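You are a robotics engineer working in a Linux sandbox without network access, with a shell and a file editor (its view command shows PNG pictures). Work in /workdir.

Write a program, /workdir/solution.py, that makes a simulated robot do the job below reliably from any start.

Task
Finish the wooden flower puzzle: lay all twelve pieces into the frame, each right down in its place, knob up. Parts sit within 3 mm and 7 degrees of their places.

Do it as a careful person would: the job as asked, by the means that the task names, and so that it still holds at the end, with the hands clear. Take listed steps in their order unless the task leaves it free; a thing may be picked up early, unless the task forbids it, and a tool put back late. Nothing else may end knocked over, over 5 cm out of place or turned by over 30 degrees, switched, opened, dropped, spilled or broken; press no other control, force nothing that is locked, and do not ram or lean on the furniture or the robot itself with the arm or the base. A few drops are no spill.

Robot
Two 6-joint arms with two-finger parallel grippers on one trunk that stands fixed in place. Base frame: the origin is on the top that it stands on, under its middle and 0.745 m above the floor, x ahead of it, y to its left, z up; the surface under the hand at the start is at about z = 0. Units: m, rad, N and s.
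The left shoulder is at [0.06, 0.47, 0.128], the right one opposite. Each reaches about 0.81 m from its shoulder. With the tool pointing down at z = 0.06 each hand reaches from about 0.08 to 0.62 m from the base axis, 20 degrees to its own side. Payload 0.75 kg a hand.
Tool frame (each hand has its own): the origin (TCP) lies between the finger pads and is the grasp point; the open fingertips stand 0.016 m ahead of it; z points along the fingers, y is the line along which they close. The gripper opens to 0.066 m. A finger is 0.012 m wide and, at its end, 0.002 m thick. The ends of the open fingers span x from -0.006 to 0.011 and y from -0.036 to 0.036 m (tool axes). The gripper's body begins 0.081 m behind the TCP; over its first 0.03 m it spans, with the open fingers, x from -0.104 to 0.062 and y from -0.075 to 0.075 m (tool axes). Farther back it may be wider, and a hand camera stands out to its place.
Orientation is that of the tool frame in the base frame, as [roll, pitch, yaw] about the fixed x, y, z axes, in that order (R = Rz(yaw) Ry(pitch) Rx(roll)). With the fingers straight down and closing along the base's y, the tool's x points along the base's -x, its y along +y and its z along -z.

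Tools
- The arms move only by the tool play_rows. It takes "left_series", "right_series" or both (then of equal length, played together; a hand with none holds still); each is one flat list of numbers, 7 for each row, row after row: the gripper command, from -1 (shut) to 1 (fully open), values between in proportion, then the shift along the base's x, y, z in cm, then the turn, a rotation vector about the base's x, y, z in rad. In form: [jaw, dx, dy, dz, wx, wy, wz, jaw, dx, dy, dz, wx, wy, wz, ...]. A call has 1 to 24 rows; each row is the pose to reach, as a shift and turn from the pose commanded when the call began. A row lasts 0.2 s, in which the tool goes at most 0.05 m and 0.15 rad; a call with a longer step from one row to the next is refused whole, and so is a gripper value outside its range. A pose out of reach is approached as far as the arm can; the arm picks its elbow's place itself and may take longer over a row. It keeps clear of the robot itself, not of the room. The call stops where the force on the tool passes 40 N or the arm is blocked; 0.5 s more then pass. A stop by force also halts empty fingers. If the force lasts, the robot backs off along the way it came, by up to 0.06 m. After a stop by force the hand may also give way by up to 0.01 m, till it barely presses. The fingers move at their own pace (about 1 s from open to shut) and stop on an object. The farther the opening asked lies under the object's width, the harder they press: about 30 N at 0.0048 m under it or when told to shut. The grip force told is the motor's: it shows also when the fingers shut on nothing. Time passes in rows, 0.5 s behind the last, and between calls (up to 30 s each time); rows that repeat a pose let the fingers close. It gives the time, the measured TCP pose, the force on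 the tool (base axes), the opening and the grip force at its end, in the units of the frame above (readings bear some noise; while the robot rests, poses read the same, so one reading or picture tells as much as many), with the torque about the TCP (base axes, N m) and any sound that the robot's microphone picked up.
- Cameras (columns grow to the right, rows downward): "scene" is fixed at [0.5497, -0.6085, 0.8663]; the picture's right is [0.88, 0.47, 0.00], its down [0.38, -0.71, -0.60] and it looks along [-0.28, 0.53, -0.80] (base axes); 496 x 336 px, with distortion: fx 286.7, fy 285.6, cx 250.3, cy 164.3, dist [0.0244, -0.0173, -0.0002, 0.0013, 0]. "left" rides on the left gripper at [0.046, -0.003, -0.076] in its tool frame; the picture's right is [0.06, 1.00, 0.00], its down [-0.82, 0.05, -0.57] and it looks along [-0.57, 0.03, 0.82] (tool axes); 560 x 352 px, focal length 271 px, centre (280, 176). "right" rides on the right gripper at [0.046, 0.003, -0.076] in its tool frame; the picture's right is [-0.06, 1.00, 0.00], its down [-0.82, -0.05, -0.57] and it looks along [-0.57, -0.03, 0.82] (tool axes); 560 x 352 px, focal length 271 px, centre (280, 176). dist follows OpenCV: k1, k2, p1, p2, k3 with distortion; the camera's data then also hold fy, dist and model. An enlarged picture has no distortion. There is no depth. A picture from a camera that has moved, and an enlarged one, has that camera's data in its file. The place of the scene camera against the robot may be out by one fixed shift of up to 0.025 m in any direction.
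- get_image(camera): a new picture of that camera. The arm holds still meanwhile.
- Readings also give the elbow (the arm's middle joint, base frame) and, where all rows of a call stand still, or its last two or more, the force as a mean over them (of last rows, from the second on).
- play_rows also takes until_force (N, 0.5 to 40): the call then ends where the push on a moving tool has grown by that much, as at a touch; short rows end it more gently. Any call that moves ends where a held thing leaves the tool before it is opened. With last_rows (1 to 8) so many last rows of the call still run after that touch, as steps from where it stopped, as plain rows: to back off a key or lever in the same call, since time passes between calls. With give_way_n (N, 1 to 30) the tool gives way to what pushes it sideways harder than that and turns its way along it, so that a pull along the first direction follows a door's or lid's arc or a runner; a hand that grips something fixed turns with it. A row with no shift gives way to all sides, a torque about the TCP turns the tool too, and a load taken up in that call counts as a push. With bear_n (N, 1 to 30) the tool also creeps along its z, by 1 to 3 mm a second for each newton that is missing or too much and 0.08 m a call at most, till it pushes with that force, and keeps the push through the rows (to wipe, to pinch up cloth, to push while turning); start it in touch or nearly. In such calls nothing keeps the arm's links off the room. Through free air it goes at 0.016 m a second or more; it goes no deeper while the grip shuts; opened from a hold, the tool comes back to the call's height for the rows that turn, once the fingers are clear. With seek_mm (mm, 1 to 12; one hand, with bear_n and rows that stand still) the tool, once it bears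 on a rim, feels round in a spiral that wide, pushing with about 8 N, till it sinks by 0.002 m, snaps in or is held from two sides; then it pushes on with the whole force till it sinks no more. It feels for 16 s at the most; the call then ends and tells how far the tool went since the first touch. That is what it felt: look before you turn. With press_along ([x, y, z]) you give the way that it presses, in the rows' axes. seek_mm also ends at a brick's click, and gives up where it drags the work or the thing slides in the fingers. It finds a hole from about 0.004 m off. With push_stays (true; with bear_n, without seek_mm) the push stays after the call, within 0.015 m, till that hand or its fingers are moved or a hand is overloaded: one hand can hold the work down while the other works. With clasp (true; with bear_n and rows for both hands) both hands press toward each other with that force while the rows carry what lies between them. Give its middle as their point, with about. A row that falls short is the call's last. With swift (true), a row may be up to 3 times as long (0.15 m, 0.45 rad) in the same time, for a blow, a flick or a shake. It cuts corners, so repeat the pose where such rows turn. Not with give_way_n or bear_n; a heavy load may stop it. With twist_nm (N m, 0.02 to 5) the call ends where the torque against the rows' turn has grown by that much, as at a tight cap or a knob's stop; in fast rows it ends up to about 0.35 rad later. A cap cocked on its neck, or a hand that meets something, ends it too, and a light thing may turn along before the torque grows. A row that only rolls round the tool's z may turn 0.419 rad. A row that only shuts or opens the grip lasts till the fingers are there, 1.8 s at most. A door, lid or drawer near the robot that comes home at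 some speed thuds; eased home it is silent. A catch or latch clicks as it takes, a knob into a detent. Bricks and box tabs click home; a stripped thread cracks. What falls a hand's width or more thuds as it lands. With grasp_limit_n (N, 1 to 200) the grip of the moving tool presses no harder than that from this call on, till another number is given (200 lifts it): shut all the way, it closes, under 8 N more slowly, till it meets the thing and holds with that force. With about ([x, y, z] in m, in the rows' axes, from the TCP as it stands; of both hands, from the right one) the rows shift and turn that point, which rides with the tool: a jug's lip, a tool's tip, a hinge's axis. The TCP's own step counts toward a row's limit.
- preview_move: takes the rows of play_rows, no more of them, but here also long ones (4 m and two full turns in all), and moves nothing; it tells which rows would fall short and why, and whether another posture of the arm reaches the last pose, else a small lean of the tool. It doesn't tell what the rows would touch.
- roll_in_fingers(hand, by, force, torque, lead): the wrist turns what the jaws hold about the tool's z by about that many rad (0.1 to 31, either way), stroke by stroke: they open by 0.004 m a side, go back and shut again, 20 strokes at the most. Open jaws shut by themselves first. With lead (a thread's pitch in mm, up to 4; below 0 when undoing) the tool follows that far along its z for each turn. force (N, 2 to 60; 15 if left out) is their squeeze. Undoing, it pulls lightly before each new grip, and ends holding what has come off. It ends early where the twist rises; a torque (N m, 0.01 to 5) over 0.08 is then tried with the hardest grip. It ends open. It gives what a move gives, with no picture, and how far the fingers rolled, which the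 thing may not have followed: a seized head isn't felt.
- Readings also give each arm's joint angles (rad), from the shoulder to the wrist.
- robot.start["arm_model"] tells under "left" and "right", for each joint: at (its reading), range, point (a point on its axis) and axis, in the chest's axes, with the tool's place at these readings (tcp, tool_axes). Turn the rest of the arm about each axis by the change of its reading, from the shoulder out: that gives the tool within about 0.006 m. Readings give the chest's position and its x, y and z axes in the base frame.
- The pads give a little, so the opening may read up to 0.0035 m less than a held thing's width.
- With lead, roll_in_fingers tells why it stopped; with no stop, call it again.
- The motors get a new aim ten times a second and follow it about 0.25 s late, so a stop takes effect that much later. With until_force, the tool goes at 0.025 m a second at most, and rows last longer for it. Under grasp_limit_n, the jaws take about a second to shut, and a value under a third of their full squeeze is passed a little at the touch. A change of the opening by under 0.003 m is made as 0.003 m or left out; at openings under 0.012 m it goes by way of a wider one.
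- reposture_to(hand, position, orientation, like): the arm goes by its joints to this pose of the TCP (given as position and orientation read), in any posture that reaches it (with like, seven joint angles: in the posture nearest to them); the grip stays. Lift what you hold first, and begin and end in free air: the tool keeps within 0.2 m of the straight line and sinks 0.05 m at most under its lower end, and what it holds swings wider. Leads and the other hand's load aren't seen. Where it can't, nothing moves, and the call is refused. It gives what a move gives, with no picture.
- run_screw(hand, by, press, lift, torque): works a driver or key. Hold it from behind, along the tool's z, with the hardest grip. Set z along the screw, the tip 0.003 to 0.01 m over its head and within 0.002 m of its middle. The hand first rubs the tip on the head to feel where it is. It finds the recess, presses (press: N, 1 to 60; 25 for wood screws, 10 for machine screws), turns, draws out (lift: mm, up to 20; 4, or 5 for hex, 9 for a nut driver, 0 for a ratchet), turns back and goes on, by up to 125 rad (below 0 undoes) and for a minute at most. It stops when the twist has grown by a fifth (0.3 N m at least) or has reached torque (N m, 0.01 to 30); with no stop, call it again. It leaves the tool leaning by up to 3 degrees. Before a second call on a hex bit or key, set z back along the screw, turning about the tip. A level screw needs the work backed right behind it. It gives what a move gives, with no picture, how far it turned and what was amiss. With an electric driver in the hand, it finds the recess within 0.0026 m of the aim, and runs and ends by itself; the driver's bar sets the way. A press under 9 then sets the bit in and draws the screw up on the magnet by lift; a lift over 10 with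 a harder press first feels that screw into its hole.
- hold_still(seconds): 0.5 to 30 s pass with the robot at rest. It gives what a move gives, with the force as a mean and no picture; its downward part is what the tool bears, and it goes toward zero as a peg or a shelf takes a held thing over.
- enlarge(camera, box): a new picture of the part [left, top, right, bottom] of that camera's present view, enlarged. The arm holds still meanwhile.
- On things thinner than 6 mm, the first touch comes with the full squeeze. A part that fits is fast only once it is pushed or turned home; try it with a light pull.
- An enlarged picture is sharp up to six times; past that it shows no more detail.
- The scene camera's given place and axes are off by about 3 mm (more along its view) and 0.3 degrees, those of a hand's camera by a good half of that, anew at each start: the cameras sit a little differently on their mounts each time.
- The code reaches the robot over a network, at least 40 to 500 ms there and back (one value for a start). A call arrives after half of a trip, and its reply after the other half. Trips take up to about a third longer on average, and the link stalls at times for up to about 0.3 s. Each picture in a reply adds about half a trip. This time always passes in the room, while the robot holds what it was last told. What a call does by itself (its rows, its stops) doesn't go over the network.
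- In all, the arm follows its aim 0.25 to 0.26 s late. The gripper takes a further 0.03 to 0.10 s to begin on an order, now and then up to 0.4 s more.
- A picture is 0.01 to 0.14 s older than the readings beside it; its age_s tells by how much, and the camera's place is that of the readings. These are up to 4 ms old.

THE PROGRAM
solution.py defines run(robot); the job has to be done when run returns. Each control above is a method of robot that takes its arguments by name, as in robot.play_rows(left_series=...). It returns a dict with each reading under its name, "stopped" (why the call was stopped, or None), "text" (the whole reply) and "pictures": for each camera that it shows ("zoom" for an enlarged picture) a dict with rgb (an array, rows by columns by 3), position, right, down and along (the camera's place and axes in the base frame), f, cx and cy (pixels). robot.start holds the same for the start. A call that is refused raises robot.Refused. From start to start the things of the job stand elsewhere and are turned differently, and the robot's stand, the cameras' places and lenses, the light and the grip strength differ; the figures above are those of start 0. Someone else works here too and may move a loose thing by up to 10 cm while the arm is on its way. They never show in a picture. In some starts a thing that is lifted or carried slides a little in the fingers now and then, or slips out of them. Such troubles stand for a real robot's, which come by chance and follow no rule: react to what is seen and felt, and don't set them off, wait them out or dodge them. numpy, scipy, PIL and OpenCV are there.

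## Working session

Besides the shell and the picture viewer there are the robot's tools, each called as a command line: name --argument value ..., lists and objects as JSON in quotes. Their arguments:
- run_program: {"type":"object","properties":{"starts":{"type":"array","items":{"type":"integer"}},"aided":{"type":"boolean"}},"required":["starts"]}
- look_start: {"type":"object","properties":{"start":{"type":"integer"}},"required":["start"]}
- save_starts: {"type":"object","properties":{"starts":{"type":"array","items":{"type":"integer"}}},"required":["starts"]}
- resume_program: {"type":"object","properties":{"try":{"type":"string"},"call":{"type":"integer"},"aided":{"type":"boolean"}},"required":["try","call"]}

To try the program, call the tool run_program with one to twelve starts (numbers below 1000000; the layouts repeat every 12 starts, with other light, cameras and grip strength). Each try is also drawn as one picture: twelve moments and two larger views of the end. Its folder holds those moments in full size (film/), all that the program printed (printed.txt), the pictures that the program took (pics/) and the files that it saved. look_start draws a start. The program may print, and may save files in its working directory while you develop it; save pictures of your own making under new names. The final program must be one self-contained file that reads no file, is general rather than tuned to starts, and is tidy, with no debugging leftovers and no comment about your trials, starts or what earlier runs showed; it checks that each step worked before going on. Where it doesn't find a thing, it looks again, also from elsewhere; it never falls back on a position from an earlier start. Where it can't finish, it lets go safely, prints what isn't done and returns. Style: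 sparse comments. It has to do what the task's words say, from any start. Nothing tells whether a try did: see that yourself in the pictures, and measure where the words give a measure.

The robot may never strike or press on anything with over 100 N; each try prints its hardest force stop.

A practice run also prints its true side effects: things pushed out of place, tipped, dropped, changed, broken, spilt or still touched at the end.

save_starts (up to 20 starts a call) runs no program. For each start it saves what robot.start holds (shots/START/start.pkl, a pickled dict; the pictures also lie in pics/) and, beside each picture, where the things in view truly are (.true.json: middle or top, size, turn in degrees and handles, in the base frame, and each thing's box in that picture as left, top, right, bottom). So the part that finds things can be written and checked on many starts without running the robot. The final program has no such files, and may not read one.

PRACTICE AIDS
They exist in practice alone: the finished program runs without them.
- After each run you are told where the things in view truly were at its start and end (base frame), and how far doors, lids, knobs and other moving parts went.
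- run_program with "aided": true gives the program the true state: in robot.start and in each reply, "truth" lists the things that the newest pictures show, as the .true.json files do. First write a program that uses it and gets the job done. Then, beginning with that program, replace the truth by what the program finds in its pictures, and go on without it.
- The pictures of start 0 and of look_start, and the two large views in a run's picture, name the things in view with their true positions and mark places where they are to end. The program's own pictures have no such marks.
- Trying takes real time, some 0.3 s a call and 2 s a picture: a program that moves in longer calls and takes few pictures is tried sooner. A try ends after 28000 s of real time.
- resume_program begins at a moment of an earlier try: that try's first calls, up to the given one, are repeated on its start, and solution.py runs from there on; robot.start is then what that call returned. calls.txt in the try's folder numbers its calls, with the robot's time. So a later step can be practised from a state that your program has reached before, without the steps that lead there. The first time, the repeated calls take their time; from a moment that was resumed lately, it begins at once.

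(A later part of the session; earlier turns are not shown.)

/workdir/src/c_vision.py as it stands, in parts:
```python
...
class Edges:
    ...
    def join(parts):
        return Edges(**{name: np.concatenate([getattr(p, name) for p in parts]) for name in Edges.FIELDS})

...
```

run_program --starts '[0,5]' --aided true

```text
start 0: the program ran to its end; ended at 394 s after 302 calls; force stops 0; side effects: none; picture: runs/013_start0/film.png
truly, at the start (base frame, m): puzzle frame middle [0.308, -0.021, 0.009], turned 162.0 degrees; yellow petal piece middle [0.463, 0.173, 0.022], turned 125.0 degrees; yellow petal piece middle [0.344, 0.272, 0.022], turned 84.0 degrees; yellow petal piece middle [0.192, 0.367, 0.019], turned -60.0 degrees; yellow petal piece middle [0.465, -0.424, 0.022], turned 158.0 degrees; yellow petal piece middle [0.354, -0.411, 0.022], turned 24.0 degrees; yellow petal piece middle [0.232, -0.272, 0.022], turned 174.0 degrees; orange middle piece middle [0.353, -0.3, 0.022], turned -80.0 degrees; large leaf piece middle [0.327, 0.386, 0.022], turned 124.0 degrees; long leaf piece middle [0.458, -0.295, 0.022], turned 151.0 degrees; broad leaf piece middle [0.202, -0.416, 0.018], turned -175.0 degrees; small leaf piece middle [0.253, 0.257, 0.022], turned -54.0 degrees; brown stalk piece middle [0.415, 0.319, 0.022], turned -80.0 degrees; puzzle pieces board middle [0.35, -0.333, 0.004], turned -92.0 degrees; puzzle parts board middle [0.333, 0.275, 0.004], turned -85.0 degrees
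truly, at the end (base frame, m): puzzle frame middle [0.308, -0.021, 0.009], turned 162.0 degrees; yellow petal piece middle [0.463, 0.173, 0.022], turned 125.0 degrees; yellow petal piece middle [0.344, 0.272, 0.022], turned 84.0 degrees; yellow petal piece middle [0.192, 0.367, 0.019], turned -60.0 degrees; yellow petal piece middle [0.465, -0.424, 0.022], turned 158.0 degrees; yellow petal piece middle [0.354, -0.411, 0.022], turned 24.0 degrees; yellow petal piece middle [0.232, -0.272, 0.022], turned 174.0 degrees; orange middle piece middle [0.353, -0.3, 0.022], turned -80.0 degrees; large leaf piece middle [0.327, 0.386, 0.022], turned 124.0 degrees; long leaf piece middle [0.458, -0.295, 0.022], turned 151.0 degrees; broad leaf piece middle [0.202, -0.416, 0.018], turned -175.0 degrees; small leaf piece middle [0.253, 0.257, 0.022], turned -54.0 degrees; brown stalk piece middle [0.415, 0.319, 0.022], turned -80.0 degrees; puzzle pieces board middle [0.35, -0.333, 0.004], turned -92.0 degrees; puzzle parts board middle [0.333, 0.275, 0.004], turned -85.0 degrees; yellow t-shirt middle [0.305, -0.586, 0.028], its own corners (two of the hem, then the upper outer ends) [[0.242, -0.568, 0.002], [0.271, -0.655, 0.002], [0.301, -0.682, 0.001], [0.261, -0.504, 0.001]], the middle of its top edge [0.405, -0.607, 0.002], 20% lying open

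start 5: the program ran to its end; ended at 413 s after 302 calls; force stops 0; side effects: none; picture: runs/013_start5/film.png
truly, at the start (base frame, m): puzzle frame middle [0.331, -0.028, 0.009], turned -86.0 degrees; yellow petal piece middle [0.434, 0.226, 0.022], turned -102.0 degrees; yellow petal piece middle [0.342, 0.173, 0.022], turned -120.0 degrees; yellow petal piece middle [0.208, 0.35, 0.017], turned 129.0 degrees; yellow petal piece middle [0.433, -0.358, 0.022], turned -152.0 degrees; yellow petal piece middle [0.322, -0.431, 0.022], turned -84.0 degrees; yellow petal piece middle [0.252, -0.322, 0.022], turned 63.0 degrees; orange middle piece middle [0.35, -0.245, 0.022], turned -80.0 degrees; large leaf piece middle [0.316, 0.339, 0.022], turned 45.0 degrees; long leaf piece middle [0.469, -0.289, 0.022], turned -15.0 degrees; broad leaf piece middle [0.145, -0.327, 0.014], turned 52.0 degrees; small leaf piece middle [0.132, 0.246, 0.014], turned -3.0 degrees; brown stalk piece middle [0.484, 0.356, 0.021], turned 23.0 degrees; puzzle parts board middle [0.352, 0.282, 0.004], turned -89.0 degrees; puzzle pieces board middle [0.35, -0.315, 0.004], turned -90.0 degrees
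truly, at the end (base frame, m): puzzle frame middle [0.331, -0.028, 0.009], turned -86.0 degrees; yellow petal piece middle [0.434, 0.226, 0.022], turned -102.0 degrees; yellow petal piece middle [0.342, 0.173, 0.022], turned -120.0 degrees; yellow petal piece middle [0.208, 0.35, 0.017], turned 129.0 degrees; yellow petal piece middle [0.433, -0.358, 0.022], turned -152.0 degrees; yellow petal piece middle [0.322, -0.431, 0.022], turned -84.0 degrees; yellow petal piece middle [0.252, -0.322, 0.022], turned 63.0 degrees; orange middle piece middle [0.35, -0.245, 0.022], turned -80.0 degrees; large leaf piece middle [0.316, 0.339, 0.022], turned 45.0 degrees; long leaf piece middle [0.469, -0.289, 0.022], turned -15.0 degrees; broad leaf piece middle [0.145, -0.327, 0.014], turned 52.0 degrees; small leaf piece middle [0.132, 0.246, 0.014], turned -3.0 degrees; brown stalk piece middle [0.484, 0.356, 0.021], turned 23.0 degrees; puzzle pieces board middle [0.35, -0.315, 0.004], turned -90.0 degrees; puzzle parts board middle [0.352, 0.282, 0.004], turned -89.0 degrees; yellow t-shirt middle [0.305, -0.586, 0.028], its own corners (two of the hem, then the upper outer ends) [[0.242, -0.568, 0.002], [0.271, -0.655, 0.002], [0.301, -0.682, 0.001], [0.261, -0.504, 0.001]], the middle of its top edge [0.405, -0.607, 0.002], 20% lying open
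```

```bash
cd /workdir && cat > dev/t17.py <<'EOF'
import pickle,numpy as np,sys
np.set_printoptions(precision=1,suppress=True,linewidth=200)
for st in (0,5):
    out=pickle.load(open(f'runs/013_start{st}/rep.pkl','rb'))
    for k in range(0,len(out),8):
        g=out[k:k+8];side,joints,amp,n=g[0][:4]
        d,q1,q2=(np.array([o[i] for o in g])*1e3 for i in(4,5,6))
        if st==5 and side=='left': 
            print(st,side,amp,n,joints,'sd',(q1-d).std(0)[joints]);continue
        others=[j for j in range(6) if j not in joints]
        print(st,side[0],amp,n,*[f'j{j} {(q1-d)[:,j]}' for j in joints],'creep',np.abs(q2-q1).max(0).max().round(1),'others',np.abs(np.diff(q2[:,others],axis=0)).max().round(1))
EOF
python dev/t17.py | sed 's/  */ /g'
```

```text
0 r 0.012 1 j0 [-1.3 -0.2 0.1 1.3 -4.7 0.6 -0.5 -1.6] j2 [ 1.9 14.4 9.5 -2.2 8. 9.8 0.3 7.3] j5 [ 0.3 -0.6 -2.2 1. -5.2 -4.2 1.5 1.8] creep 6.2 others 4.4
0 r 0.03 1 j0 [2. 3.7 1.6 1.2 2.9 2.5 1.6 1.8] j2 [14.4 22.7 6.2 13.9 12.7 7.3 9.3 5.2] j5 [-5.3 1.4 -4.7 1.1 1.1 0. -0.3 0.9] creep 11.6 others 5.2
0 r 0.03 4 j0 [-1. 0.7 -0.1 -1.8 -1.4 -2.1 -0.5 -1.2] j2 [ 3.2 14.9 12.4 13.2 15.1 12.8 16.2 14.1] j5 [-1.2 4.7 1.5 -0.1 1.4 -1. 0.8 -4.1] creep 8.4 others 7.7
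0 r 0.012 1 j3 [ 0.2 2.1 2.4 5.6 4.7 -0.3 3.9 5.7] j4 [ 3.3 -0.5 4.7 2.5 4.4 2.7 1.3 -2.1] creep 5.7 others 3.2
0 r 0.03 1 j3 [ 3.4 3.2 0.3 3. -1.1 4. 2.6 -0.2] j4 [ 7.8 -5.2 6.7 7.4 7.7 4.7 9.2 12.4] creep 13.0 others 10.2
0 r 0.03 4 j3 [-0.1 3.3 5.2 -1.2 0.4 1.7 2.2 6.8] j4 [ 2.2 4.2 0.1 6.7 -2.9 6.2 2.4 6.3] creep 5.2 others 4.9
0 r 0.012 1 j1 [ 2.5 -3.1 4.3 -4.2 -1.9 -2.7 -9.8 -3.6] creep 9.5 others 9.8
0 r 0.03 1 j1 [ 1.8 0.7 -0.8 2.8 -0.5 -0.1 2.3 -5.9] creep 6.0 others 8.1
0 r 0.03 4 j1 [ 2.7 3.3 0. 2.1 1.3 -4.5 -2.7 -4. ] creep 6.4 others 4.4
0 l 0.012 1 j0 [-2.9 -2.3 -1.9 -1.1 -1.8 2.5 -2. -0.4] j2 [-1.3 -5.3 4.5 -3.1 -0.2 6.9 1.9 -2.4] j5 [-3.1 -2.2 -3.3 -1. 0.2 6. 1.7 -0.6] creep 10.0 others 4.9
0 l 0.03 1 j0 [-0.1 -1.4 -0.6 1.9 2.1 4.7 3.8 4.6] j2 [ -7.4 -7.8 -1.3 -10.4 -13.3 1.3 -1.8 -0.9] j5 [-0.5 -1.3 5.2 -0.2 2.9 6.5 2.8 6.6] creep 8.9 others 7.4
0 l 0.03 4 j0 [-2. -0.9 -1.5 -1.4 -1.5 -1.7 -3. -1.2] j2 [-3.6 0.7 4.8 -4.6 -8.8 -7.8 -6.7 1.1] j5 [-0.4 -2.8 -3.4 4.5 0.7 5.3 0.9 0.2] creep 8.8 others 3.8
0 l 0.012 1 j3 [3.9 1.5 1.3 0.2 3.8 2.6 0.9 4.5] j4 [7. 1.7 6.3 2.6 7.2 8.6 3.2 4.4] creep 10.1 others 3.7
0 l 0.03 1 j3 [-2. 5.8 2.5 5. 3.9 4.4 1.4 6.2] j4 [ 2.3 5.7 1.8 -1.8 5.5 3.6 -1.2 4.8] creep 6.2 others 2.5
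0 l 0.03 4 j3 [ 3.5 -0.7 4. 2.2 4.2 2.5 2.5 1.3] j4 [-1.1 4.6 0.3 1.2 3.7 9.5 2.6 2.1] creep 12.2 others 2.5
0 l 0.012 1 j1 [10.5 5.8 9.2 9.5 6.5 5.1 5.1 8.6] creep 10.1 others 7.0
0 l 0.03 1 j1 [ 6.3 7.7 4.7 12.8 5.5 -3.5 2.7 4.5] creep 7.1 others 6.2
0 l 0.03 4 j1 [ 8.8 -0.6 1.1 2.8 6.7 2.1 -0.3 3.6] creep 8.0 others 9.5
5 r 0.012 1 j0 [ 0.1 -0.7 -3.6 0.5 0.4 1.8 -0.6 -0.6] j2 [-1. -1.8 -1.8 -1.4 -2.6 0.4 -2.6 1.2] j5 [-1.9 -2.7 -8. 1.5 -0.6 -2.4 -5.4 -4.8] creep 8.9 others 11.4
5 r 0.03 1 j0 [-1.2 1.1 1.3 2.3 2.8 4. 2.4 2.8] j2 [-2.9 -1.6 -7.4 -0.3 3.8 5.3 2.8 2.7] j5 [-8.2 -4.8 -3.7 0.5 -1.6 -2. -1.3 -0.9] creep 11.2 others 8.2
5 r 0.03 4 j0 [ 0.3 -1.9 -1. -0.9 -0.1 -1.4 -0.7 0.6] j2 [-6.7 -6.7 1.8 1.1 4.2 -5.1 1. 5.2] j5 [ 2.5 -1.9 -5. 2. 1.2 -2. -0.3 5.1] creep 7.2 others 6.3
5 r 0.012 1 j3 [ 2.1 1.9 3.9 4.4 2.7 -4.4 0.7 3.5] j4 [ 5.4 -8.2 -6.2 -1.2 6. -0.6 -0.6 2.7] creep 15.7 others 2.8
5 r 0.03 1 j3 [ 1.8 1.9 -3.1 2.6 1.5 2.6 -2.9 1.5] j4 [-4.1 -0.9 6.3 3.2 -1.8 1.6 0.1 0.9] creep 12.5 others 3.6
5 r 0.03 4 j3 [-2.2 -0.1 -2.2 1.7 -1.6 -2.8 -2.1 0.2] j4 [-1.7 0.3 -0.8 2.7 4. -3.4 4.7 -2.9] creep 7.4 others 2.7
5 r 0.012 1 j1 [-0.2 3.6 1.2 6.6 9.5 2.1 -1. 2.2] creep 6.1 others 11.8
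5 r 0.03 1 j1 [ 2.3 -4.8 1.9 -1.7 -2.7 2.1 1. 0.9] creep 6.6 others 10.7
5 r 0.03 4 j1 [ 5.4 2.6 2.6 3.5 1.4 -0.6 0.9 -0.4] creep 10.8 others 8.0
5 left 0.012 1 [0, 2, 5] sd [1.7 3.5 2.1]
5 left 0.03 1 [0, 2, 5] sd [1. 3.4 1.8]
5 left 0.03 4 [0, 2, 5] sd [1.1 1.4 2.7]
5 left 0.012 1 [3, 4] sd [1.7 2. ]
5 left 0.03 1 [3, 4] sd [1.1 2.8]
5 left 0.03 4 [3, 4] sd [2.3 2.7]
5 left 0.012 1 [1] sd [1.7]
5 left 0.03 1 [1] sd [1.6]
5 left 0.03 4 [1] sd [1.6]
```

```bash
cd /workdir && python - <<'EOF'
import pickle,numpy as np
np.set_printoptions(precision=1,suppress=True,linewidth=200,floatmode='fixed',sign=' ')
out=pickle.load(open('runs/013_start0/rep.pkl','rb'))
for k in list(range(8,16))+list(range(32,40))+list(range(56,62)):
    o=out[k];print(o[1],' '.join(f'{v:5.1f}' for v in o[5]*1e3),'|',' '.join(f'{v:5.1f}' for v in (o[6]-o[5])*1e3))
EOF
ls runs/007_start3 runs/008_start3; cat dev/t2.py dev/t4.py | head -50
```

```text
[0, 2, 5]   2.0  -1.9  14.4   2.2  -3.5  -5.3 |   0.3  -0.1  -2.8  -1.9   7.9   2.5
[0, 2, 5]   3.7  -1.8  22.7   2.5  -9.9   1.4 |  -0.3  -1.1  -7.5  -0.9  11.6   0.9
[0, 2, 5]   1.6  -3.6   6.2   2.1   0.3  -4.7 |   0.0   0.0   0.3   0.0  -0.3  -0.0
[0, 2, 5]   2.7  -1.9  11.0   1.2  -0.2  -0.4 |  -0.6  -1.6  -0.3  -1.0   1.9  -0.5
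[0, 2, 5]   2.8  -1.9  16.1   0.3  -0.2  -0.3 |  -0.8  -0.9  -0.5   1.1  -1.6   0.1
[0, 2, 5]   3.2  -3.0   6.5   2.1   1.4   1.0 |   0.2  -0.6   0.7  -1.0   1.9   0.3
[0, 2, 5]  -1.7  -3.2  11.6   1.2   0.6  -3.8 |  -0.1   0.7  -1.5   0.0   2.8  -0.1
[0, 2, 5]   0.5  -3.4   4.8   1.1   2.5  -2.7 |  -0.2  -0.7   1.2  -0.0  -0.5  -0.2
[3, 4]  -1.3  -5.2   4.3   3.4   7.8   2.4 |  -0.1   0.5  -1.2  -0.0   0.7  -0.1
[3, 4]  -1.6  -5.2  10.4   3.2  -5.2   2.0 |   0.2  -1.6   2.8   0.1   1.8   0.1
[3, 4]  -1.6  -4.9   9.1   0.3   6.7   0.3 |   0.2  -0.4   0.4   1.9 -13.0   2.0
[3, 4]  -1.4  -4.7   8.2   3.5   5.4   2.2 |   0.1  -1.5   2.6  -1.2  -7.1   0.2
[3, 4]  -1.1  -4.6   5.3  -2.8   8.4   1.1 |   0.3  -1.6   0.1  -1.1  -2.4   0.5
[3, 4]  -0.9  -5.5   1.2   3.3   7.3   2.7 |   0.3   0.2  -1.0  -2.3  -2.1   0.5
[3, 4]  -1.1  -5.0   0.0   3.4  11.9   2.6 |   0.1   0.7  -1.2  -0.1  -4.5   0.1
[3, 4]  -1.1  -4.9   0.1   2.4  11.7   2.6 |   0.0  -0.4  -0.4  -0.1  -4.2   0.0
[1]  -0.6   1.8   4.4   0.2   0.9   1.4 |   0.1   0.7  -0.2   0.1   4.5   0.0
[1]  -0.4   0.7   1.5   2.3   0.8   1.4 |   0.0   1.0  -2.4   0.1   3.4   0.0
[1]  -0.9  -0.8   4.0   2.1  -5.3   0.9 |  -0.2  -0.5   1.2   0.1   1.3  -0.2
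[1]  -0.2   1.9   4.8   3.4  -1.8   3.4 |  -0.2   1.6  -4.5   0.1   4.9  -0.2
[1]  -0.2  -0.7  -4.2   3.1   1.8   3.4 |  -0.2   0.3  -0.2   0.1   2.9  -0.2
[1]  -1.3  -3.5  -2.0   2.0  -3.6   0.4 |   1.0   2.3  -2.4   1.2   6.0   2.9
runs/007_start3:
calls.txt
film
film.png
pics
printed.txt
solution.py

runs/008_start3:
calls.txt
film
film.png
log.pkl
pics
printed.txt
solution.py
import sys,time; sys.path.insert(0,'/workdir/dev')
import v0
from v0 import *
data=[]
for st in (11,0):
    start,log=pickle.load(open(f'/workdir/runs/006_start{st}/log.pkl','rb'))
    _,cal=pickle.load(open(f'/workdir/dev/cal{st}.pkl','rb'))
    F=start['truth'][0]; TF=flat(F['centre'][0]*1e3,F['centre'][1]*1e3,F['yaw'],18)
    for e,c in zip(log,cal):
        if e['tag']=='pose': data.append((View(e['pic']),inv(c['Tc'])@TF))
for D in (3.5,4,4.5,5,5.5,6,7):
    v0.DEPTH=D; E=frame_model(); sc=[];ee=[]
    for v,T in data[::2]:
        T,s,info=fit(v,E,T,[(3,.8),(2,.8),(2,.8)]); sc.append(s); ee.append(np.median(np.abs(info['e'])))
    print(D,np.mean(sc).round(4),np.mean(ee).round(3))
import sys; sys.path.insert(0,'/workdir/dev')
from kin0 import *; from plot import *
cols=[]
for st,side in ((11,'right'),(3,'left')):
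    start,log=pickle.load(open(f'/workdir/runs/008_start{st}/log.pkl','rb'))
    K=Kin(start,side); L=[e for e in log if e['side']==side]
    Q=np.array([np.array(e['r'][side+'_joint angles'])[J] for e in L])*1e3; C=np.array([e['qc'] for e in L])*1e3
    P=np.array([e['r'][side+'_position'] for e in L])*1e3
    print([e['r']['time'] for e in L[:12]]); print((P-P[0])[:9].T); print((P-P[0])[-12:].T); print((C-Q)[-12:].T)
    cols.append(np.vstack([plot(np.c_[C[:,j]-C[0,j],Q[:,j]-C[0,j]],f'{side} joint {j+1}',h=230) for j in range(6)]))
cv2.imwrite('/workdir/pics/a.png',np.hstack(cols))
```

```bash
cd /workdir && tail -32 runs/008_start3/solution.py; python dev/t4.py
```

```text
def run(robot):
    log = []
    arms = {s: Arm(robot, s) for s in ('left','right')}
    def rec(a, tag, qc, r):
        log.append(dict(tag=tag, side=a.side, qc=qc.copy(), r={k:v for k,v in r.items() if k not in ('truth','pictures')}))
    for side, other, sg in (('right','left',-1),('left','right',1)):
        a, o = arms[side], arms[other]
        K = Kin(robot.start, side)
        o.go([0.28,-sg*0.42,0.22], down(0,0))
        r = a.go([0.33, sg*0.02, 0.11], down(0,0))
        q0 = K.ik(a.p, a.R.as_matrix(), np.array(r[side+'_joint angles'])[J])
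        rec(a,'hold',q0,r)
        for i in range(8): rec(a,'hold',q0,robot.hold_still(seconds=0.5 if i<6 else 5))
        def rows(qs):
            out=[]
            for q in qs:
                T=K.fk(q)[0]; R=Rot.from_matrix(T[:3,:3])
                out+=[1,*(100*(T[:3,3]-a.p)),*(R*a.R.inv()).as_rotvec()]
            a.p,a.R=T[:3,3],R
            return robot.play_rows(**{side+'_series':[float(x) for x in out]})
        sgn=np.array([1,1,-1,1,1,1])
        seq=list(range(2,36,2))+[34,34,34]+list(range(32,-22,-2))+[-20,-20]+list(np.arange(-14,12,4))+list(np.arange(10.5,16,.5))+[-20,-20,-20,20,20,20,0,0,0]
        for d in seq:
            q=q0+sgn*d*1e-3; rec(a,'step',q,rows([q]))
        for off in (0,1,2,3,0,-2):
            qc=q0+sgn*off*1e-3
            amp=np.array([20,30,30,15,15,15])*1e-3
            qs=[qc+sgn*amp*k*(-1)**i for i,k in enumerate(np.linspace(1,.1,8)) for _ in range(2)]+[qc]
            rec(a,'dither',qc,rows(qs)); rec(a,'dither',qc,rows([qc]))
        a.go([0.3, sg*0.1, 0.2], down(0,0))
    pickle.dump((robot.start, log), open('log.pkl','wb'))
[3.6, 4.7, 5.7, 6.8, 7.9, 9.0, 10.1, 15.7, 21.2, 22.1, 22.9, 23.7]
[[0.  0.3 0.3 0.3 0.3 0.6 0.6 0.4 0.4]
 [0.  0.5 0.7 0.9 1.  1.4 1.6 2.  2.4]
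 [0.  0.3 0.4 0.4 0.5 0.4 0.4 0.5 0.4]]
[[ 1.3  1.3  0.9  0.9 -0.1 -0.1 -1.5 -1.5  0.4  0.4  2.6  2.5]
 [ 4.6  4.5  5.4  5.4  4.5  4.5  4.1  4.1  3.4  3.5  3.7  3.7]
 [-3.2 -3.2 -3.  -3.  -4.5 -4.4 -3.3 -3.3 -1.9 -1.9 -2.8 -2.8]]
[[ -0.72  -0.72   0.28   0.28  -0.72  -0.72  -1.72  -1.72  -0.72  -0.72   0.28   0.28]
 [  1.35   1.35   2.35   2.35   3.35   3.35   8.35   8.35   5.35   5.35   3.35   3.35]
 [-13.99 -13.99 -14.99 -14.99 -19.99 -19.99 -22.99 -22.99 -15.99 -13.99 -15.99 -15.99]
 [  2.66   2.66   3.66   3.66   2.66   2.66   3.66   3.66   3.66   3.66   1.66   1.66]
 [  7.86   7.86  10.86  10.86   7.86   7.86   7.86   7.86   0.86   0.86   9.86   9.86]
 [ -0.6   -0.6   -0.6   -0.6    1.4    1.4   -4.6   -4.6    1.4    1.4   -0.6   -0.6 ]]
[123.4, 124.5, 125.7, 126.8, 127.9, 129.0, 130.2, 135.8, 141.4, 142.3, 143.1, 144.0]
[[ 0.   0.1  0.1  0.2  0.2  0.3  0.3  0.5  0.5]
 [ 0.  -0.2 -0.3 -0.4 -0.5 -0.6 -0.7 -1.3 -1.6]
 [ 0.   0.2  0.2  0.3  0.3  0.5  0.5  0.5  0.5]]
[[ 2.1  2.1 -0.1  0.   1.   0.9 -0.2 -0.2  3.4  3.3  3.   3. ]
 [-2.1 -2.1 -2.  -2.  -3.6 -3.6 -3.1 -3.1 -2.5 -2.5 -1.7 -1.7]
 [-1.7 -1.6 -3.  -2.9 -1.9 -2.  -3.2 -3.2 -2.7 -2.7 -2.5 -2.4]]
[[  0.1    0.1   -1.9   -1.9   -0.9   -0.9    0.1    0.1    0.1    0.1    0.1    0.1 ]
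 [  9.48   9.48   8.48   8.48   9.48   9.48   9.48   9.48   6.48   6.48   5.48   5.48]
 [-27.18 -29.18 -30.18 -30.18 -28.18 -28.18 -30.18 -30.18 -26.18 -26.18 -25.18 -25.18]
 [  2.76   2.76   4.76   4.76   2.76   2.76   0.76   0.76   3.76   3.76   0.76   0.76]
 [ 14.8   14.8   10.8   10.8   18.8   18.8   15.8   15.8   16.8   16.8   12.8   12.8 ]
 [ -1.8   -1.8   -0.8   -0.8    0.2    0.2    1.2    1.2    1.2    1.2    2.2    2.2 ]]
```

View /workdir/pics/a.png

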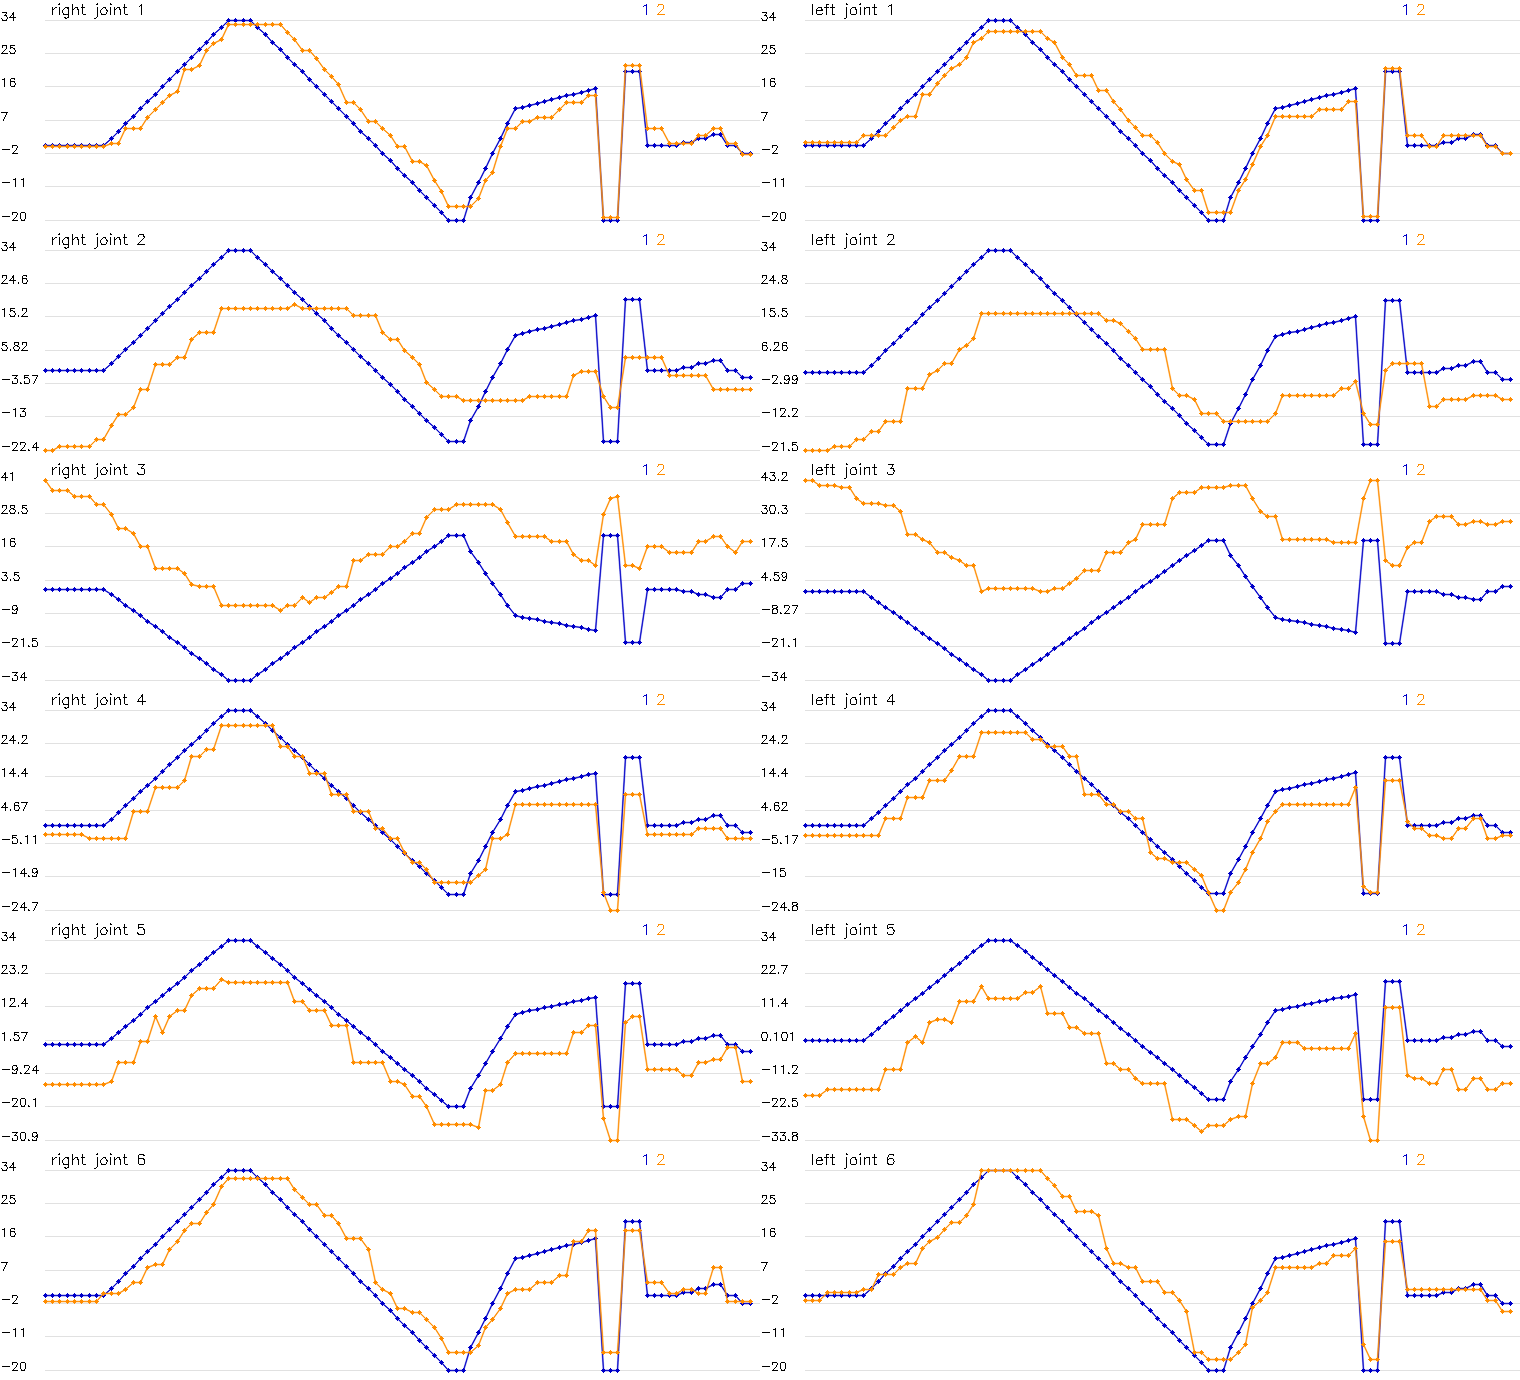

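```bash
cd /workdir; wc -l src/*.py dev/*.py; cat src/a_geometry.py src/b_puzzle.py
```

```text
   113 src/a_geometry.py
    85 src/b_puzzle.py
   235 src/c_vision.py
   123 src/d_pieces.py
   211 src/e_arm.py
   141 src/f_scene.py
   169 src/g_job.py
    24 dev/base0.py
    43 dev/geo1.py
    79 dev/geo2.py
    38 dev/geo3.py
    14 dev/hooks.py
    44 dev/kin0.py
    15 dev/lib.py
    19 dev/mos.py
    15 dev/plot.py
    15 dev/sheet.py
    19 dev/t1.py
    38 dev/t10.py
     8 dev/t11.py
    30 dev/t12.py
    36 dev/t13.py
    11 dev/t14.py
    14 dev/t15.py
    19 dev/t16.py
    11 dev/t17.py
    15 dev/t2.py
    29 dev/t3.py
    11 dev/t4.py
    10 dev/t5.py
    14 dev/t6.py
    30 dev/t7.py
    55 dev/t8.py
    38 dev/t9.py
   147 dev/v0.py
    57 dev/x_collect.py
    36 dev/x_head.py
    56 dev/x_ins1.py
    19 dev/x_rep.py
    55 dev/x_side.py
  2141 total
"""Lays the twelve pieces of the wooden flower puzzle into their frame. Lengths are in mm."""
import cv2
import numpy as np
from numpy.lib.stride_tricks import sliding_window_view
from scipy.optimize import least_squares
from scipy.spatial.transform import Rotation

# ---------------------------------------------------------------- poses and polygons


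def pose(shift=(0, 0, 0), turn=(0, 0, 0)):
    T = np.eye(4)
    T[:3, :3] = cv2.Rodrigues(np.array(turn, float))[0]
    T[:3, 3] = shift
    return T


def flat(x, y, yaw, z=0.0):
    return pose((x, y, z), (0, 0, yaw))


def inv(T):
    out = np.eye(4)
    out[:3, :3] = T[:3, :3].T
    out[:3, 3] = -T[:3, :3].T @ T[:3, 3]
    return out


def apply(T, points):
    return np.asarray(points, float) @ T[:3, :3].T + T[:3, 3]


def rotvec(T):
    return Rotation.from_matrix(T[:3, :3]).as_rotvec()


def twist(T):
    return np.r_[T[:3, 3], rotvec(T)]


def difference(A, B):
    """Shift and turn from B to A, in the outer axes."""
    return np.r_[A[:3, 3] - B[:3, 3], rotvec(A @ inv(B))]


def yaw_of(T):
    return np.arctan2(T[1, 0] - T[0, 1], T[0, 0] + T[1, 1])


def tilt_of(T):
    return np.arccos(np.clip(T[2, 2], -1, 1))


def levelled(T, z):
    return flat(T[0, 3], T[1, 3], yaw_of(T), z)


def raised(T, height):
    return pose((0, 0, height)) @ T


def distance(A, B):
    return np.hypot(*(A[:2, 3] - B[:2, 3]))


def wrap(angle, period=2 * np.pi):
    return (angle + period / 2) % period - period / 2


def unit(v):
    return v / np.maximum(np.linalg.norm(v, axis=-1, keepdims=True), 1e-9)


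def lift(points, z=0.0):
    return np.c_[points, np.full(len(points), z)]


def put(T, polygon):
    return apply(T, lift(polygon))[:, :2]


def polar(radius, degrees):
    return np.c_[radius * np.cos(np.radians(degrees)), radius * np.sin(np.radians(degrees))]


def outward(tangent):
    return tangent[..., ::-1] * [1, -1]


def shrunk(polygon, by):
    after = outward(unit(np.roll(polygon, -1, 0) - polygon))
    before = np.roll(after, 1, 0)
    return polygon - by * (before + after) / (1 + (before * after).sum(1, keepdims=True))


def depth_in(polygon, points):
    contour = polygon.astype('f4')
    return np.array([cv2.pointPolygonTest(contour, (float(p[0]), float(p[1])), True) for p in points])


def walk(polygon, step, closed=True, margin=0.8):
    """Points along the sides of a polygon, and their outward normals."""
    points, normals = [], []
    for a, b in zip(polygon, np.roll(polygon, -1, 0) if closed else polygon[1:]):
        length = np.linalg.norm(b - a) - 2 * margin
        if length > 0.3:
            count = max(1, round(length / step))
            for s in margin + (np.arange(count) + 0.5) * length / count:
                points.append(a + unit(b - a) * s)
                normals.append(outward(unit(b - a)))
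    return np.array(points), np.array(normals)


# ---------------------------------------------------------------- the puzzle
# Frame axes: origin in the middle of the top face, x toward the flower.
# Piece axes: origin on the top face under the knob, x toward the tip.

FRAME_HEIGHT, RECESS_DEPTH, BOARD_HEIGHT = 18.0, 5.4, 8.0
THICKNESS, CLEARANCE, LINE_INSET, LINE_WIDTH = 7.0, 0.5, 0.72, 0.65
KNOB_HEIGHT, KNOB_NECK, KNOB_RADIUS, KNOB_ROUNDING = 19.7, 8.5, 6.0, 1.6
FRAME_OUTLINE = np.array([(-140, -105), (140, -105), (140, 105), (-140, 105)], float)
STEMS = [((-3.7, 0), (20, 10.7)), ((-46, -0.3), (-48.8, -17.7)), ((-88.5, -36.7), (-85.5, -45)),
         ((-78.2, -59.7), (-69.8, -68.3)), ((-18.5, -14), (9.5, -31.5))]
CLOUDS = [(-123.5, 90.5, 14, 4.9), (-106.3, 86.3, 17, 5.8), (106.7, 94.8, 11.3, 3.9), (120.7, 90.6, 12.8, 4.4),
          (102.7, -69.5, 29.7, 6.5)]


def colour(*rgb):
    return np.log(np.array(rgb, float) + 20)


CREAM, PEACH, PINK, CLOUD = colour(235, 226, 212), colour(228, 180, 140), colour(232, 122, 148), colour(238, 234, 224)
FLOOR, WALL, INK, TABLE = colour(215, 185, 130), colour(135, 100, 60), colour(90, 70, 60), colour(150, 152, 147)
LINE, KNOB, AROUND = colour(70, 60, 45), colour(175, 125, 85), colour(160, 140, 110)
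PAINT = {'yellow': colour(215, 185, 55), 'orange': colour(225, 135, 70), 'green': colour(90, 160, 80),
         'brown': colour(150, 92, 58)}


def wave(x):
    return -16.8 + 2.9 * np.sin(x * np.pi / 20)


def print_colour(points):
    k = np.clip(points[:, 1:2] / 105, 0, 1)
    return np.where(points[:, 1:2] < wave(points[:, :1]), PINK, CREAM * (1 - k) + PEACH * k)


class Kind:
    """A shape of piece: the dark line printed round its face, other prints, and its places in the frame."""

    def __init__(self, name, paint, line, places, marks=(), dots=(), symmetry=1):
        self.name, self.paint, self.line, self.places = name, paint, line, places
        self.marks, self.dots, self.symmetry = np.array(marks, float), dots, symmetry
        self.outline = shrunk(line, -LINE_INSET)
        self.radius = np.linalg.norm(self.outline, axis=1).max()

    def recess(self, place):
        return put(place, shrunk(self.outline, -CLEARANCE))


def seat(x, y, degrees):
    return flat(x, y, np.radians(degrees), THICKNESS - RECESS_DEPTH)


def mirrored(x, y):
    return np.array([(a, -b) for a, b in zip(x, y)] + [(a, b) for a, b in zip(x[::-1], y[::-1]) if b], float)


def leaf(name, place, x, y):
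    length = x[-1] - x[0] + 0.95
    veins = [((x[0] + 1, 0), (0.52 * length, 0))]
    veins += [((at * length, 0), ((at + 0.148) * length, side * 0.56 * max(y))) for at in (-0.3, -0.1, 0.1) for side in (-1, 1)]
    return Kind(name, 'green', mirrored(x, y), [place], veins)


FLOWER = seat(72.08, 36.04, 22.0)
PETAL = Kind('petal', 'yellow', mirrored([-17.9, 0.4, 9.6, 16.31, 22.01], [9.93, 20.53, 17.63, 10.6, 0]),
             [FLOWER @ flat(0, 0, k * np.pi / 3) @ pose((37.2, 0, 0)) for k in range(6)],
             [((8.9, 4.9), (13.95, 5.9)), ((10.0, 0), (16.9, 0)), ((8.9, -4.9), (13.95, -5.9))])
MIDDLE = Kind('middle', 'orange', polar(19.92, np.arange(30, 390, 60)), [FLOWER], dots=polar(12.35, np.arange(0, 360, 30)),
              symmetry=6)
STALK = Kind('stalk', 'brown', np.array([
    (39.12, 1.25), (11.76, 4.98), (-15.92, 6.13), (-43.2, 4.18), (-69.59, -1.23), (-69.61, -16.35), (-43.5, -9.72),
    (-15.68, -6.38), (11.58, -6.28), (39.7, -8.81), (65.17, -13.12), (65.18, -4.51)]), [seat(-60.78, -33.84, 38.95)])
LEAVES = [leaf('large leaf', seat(-29.03, -73.04, -8.0), [-35.99, -30.92, -21.61, -7.8, 8.4, 27.94, 50.27],
               [3.57, 10.57, 16.24, 18.99, 17.48, 11.1, 0.46]),
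          leaf('long leaf', seat(-98.9, -4.14, 108.0), [-32.79, -28.3, -19.68, -7.13, 7.86, 25.51, 45.76],
               [2.62, 7.64, 12.06, 14.05, 12.85, 8.16, 0.15]),
          leaf('broad leaf', seat(-41.92, 26.02, 80.0), [-25.1, -21.56, -15.18, -5.45, 5.9, 19.65, 35.11],
               [3.52, 9.78, 14.94, 17.48, 16.08, 10.07, 0.42]),
          leaf('small leaf', seat(29.97, -40.0, -20.0), [-20.87, -18.05, -12.59, -4.63, 4.82, 16.23, 29.4],
               [2.35, 6.6, 10.22, 11.97, 11.01, 6.91, 0.05])]
KINDS = LEAVES + [STALK, PETAL, MIDDLE]
LOBE = shrunk(PETAL.outline, -CLEARANCE / 2)[1:7]
RECESSES = [k.recess(k.places[0]) for k in LEAVES + [STALK]]
RECESSES.append(shrunk(np.vstack([put(T, LOBE) for T in PETAL.places]), -CLEARANCE / 2))
```

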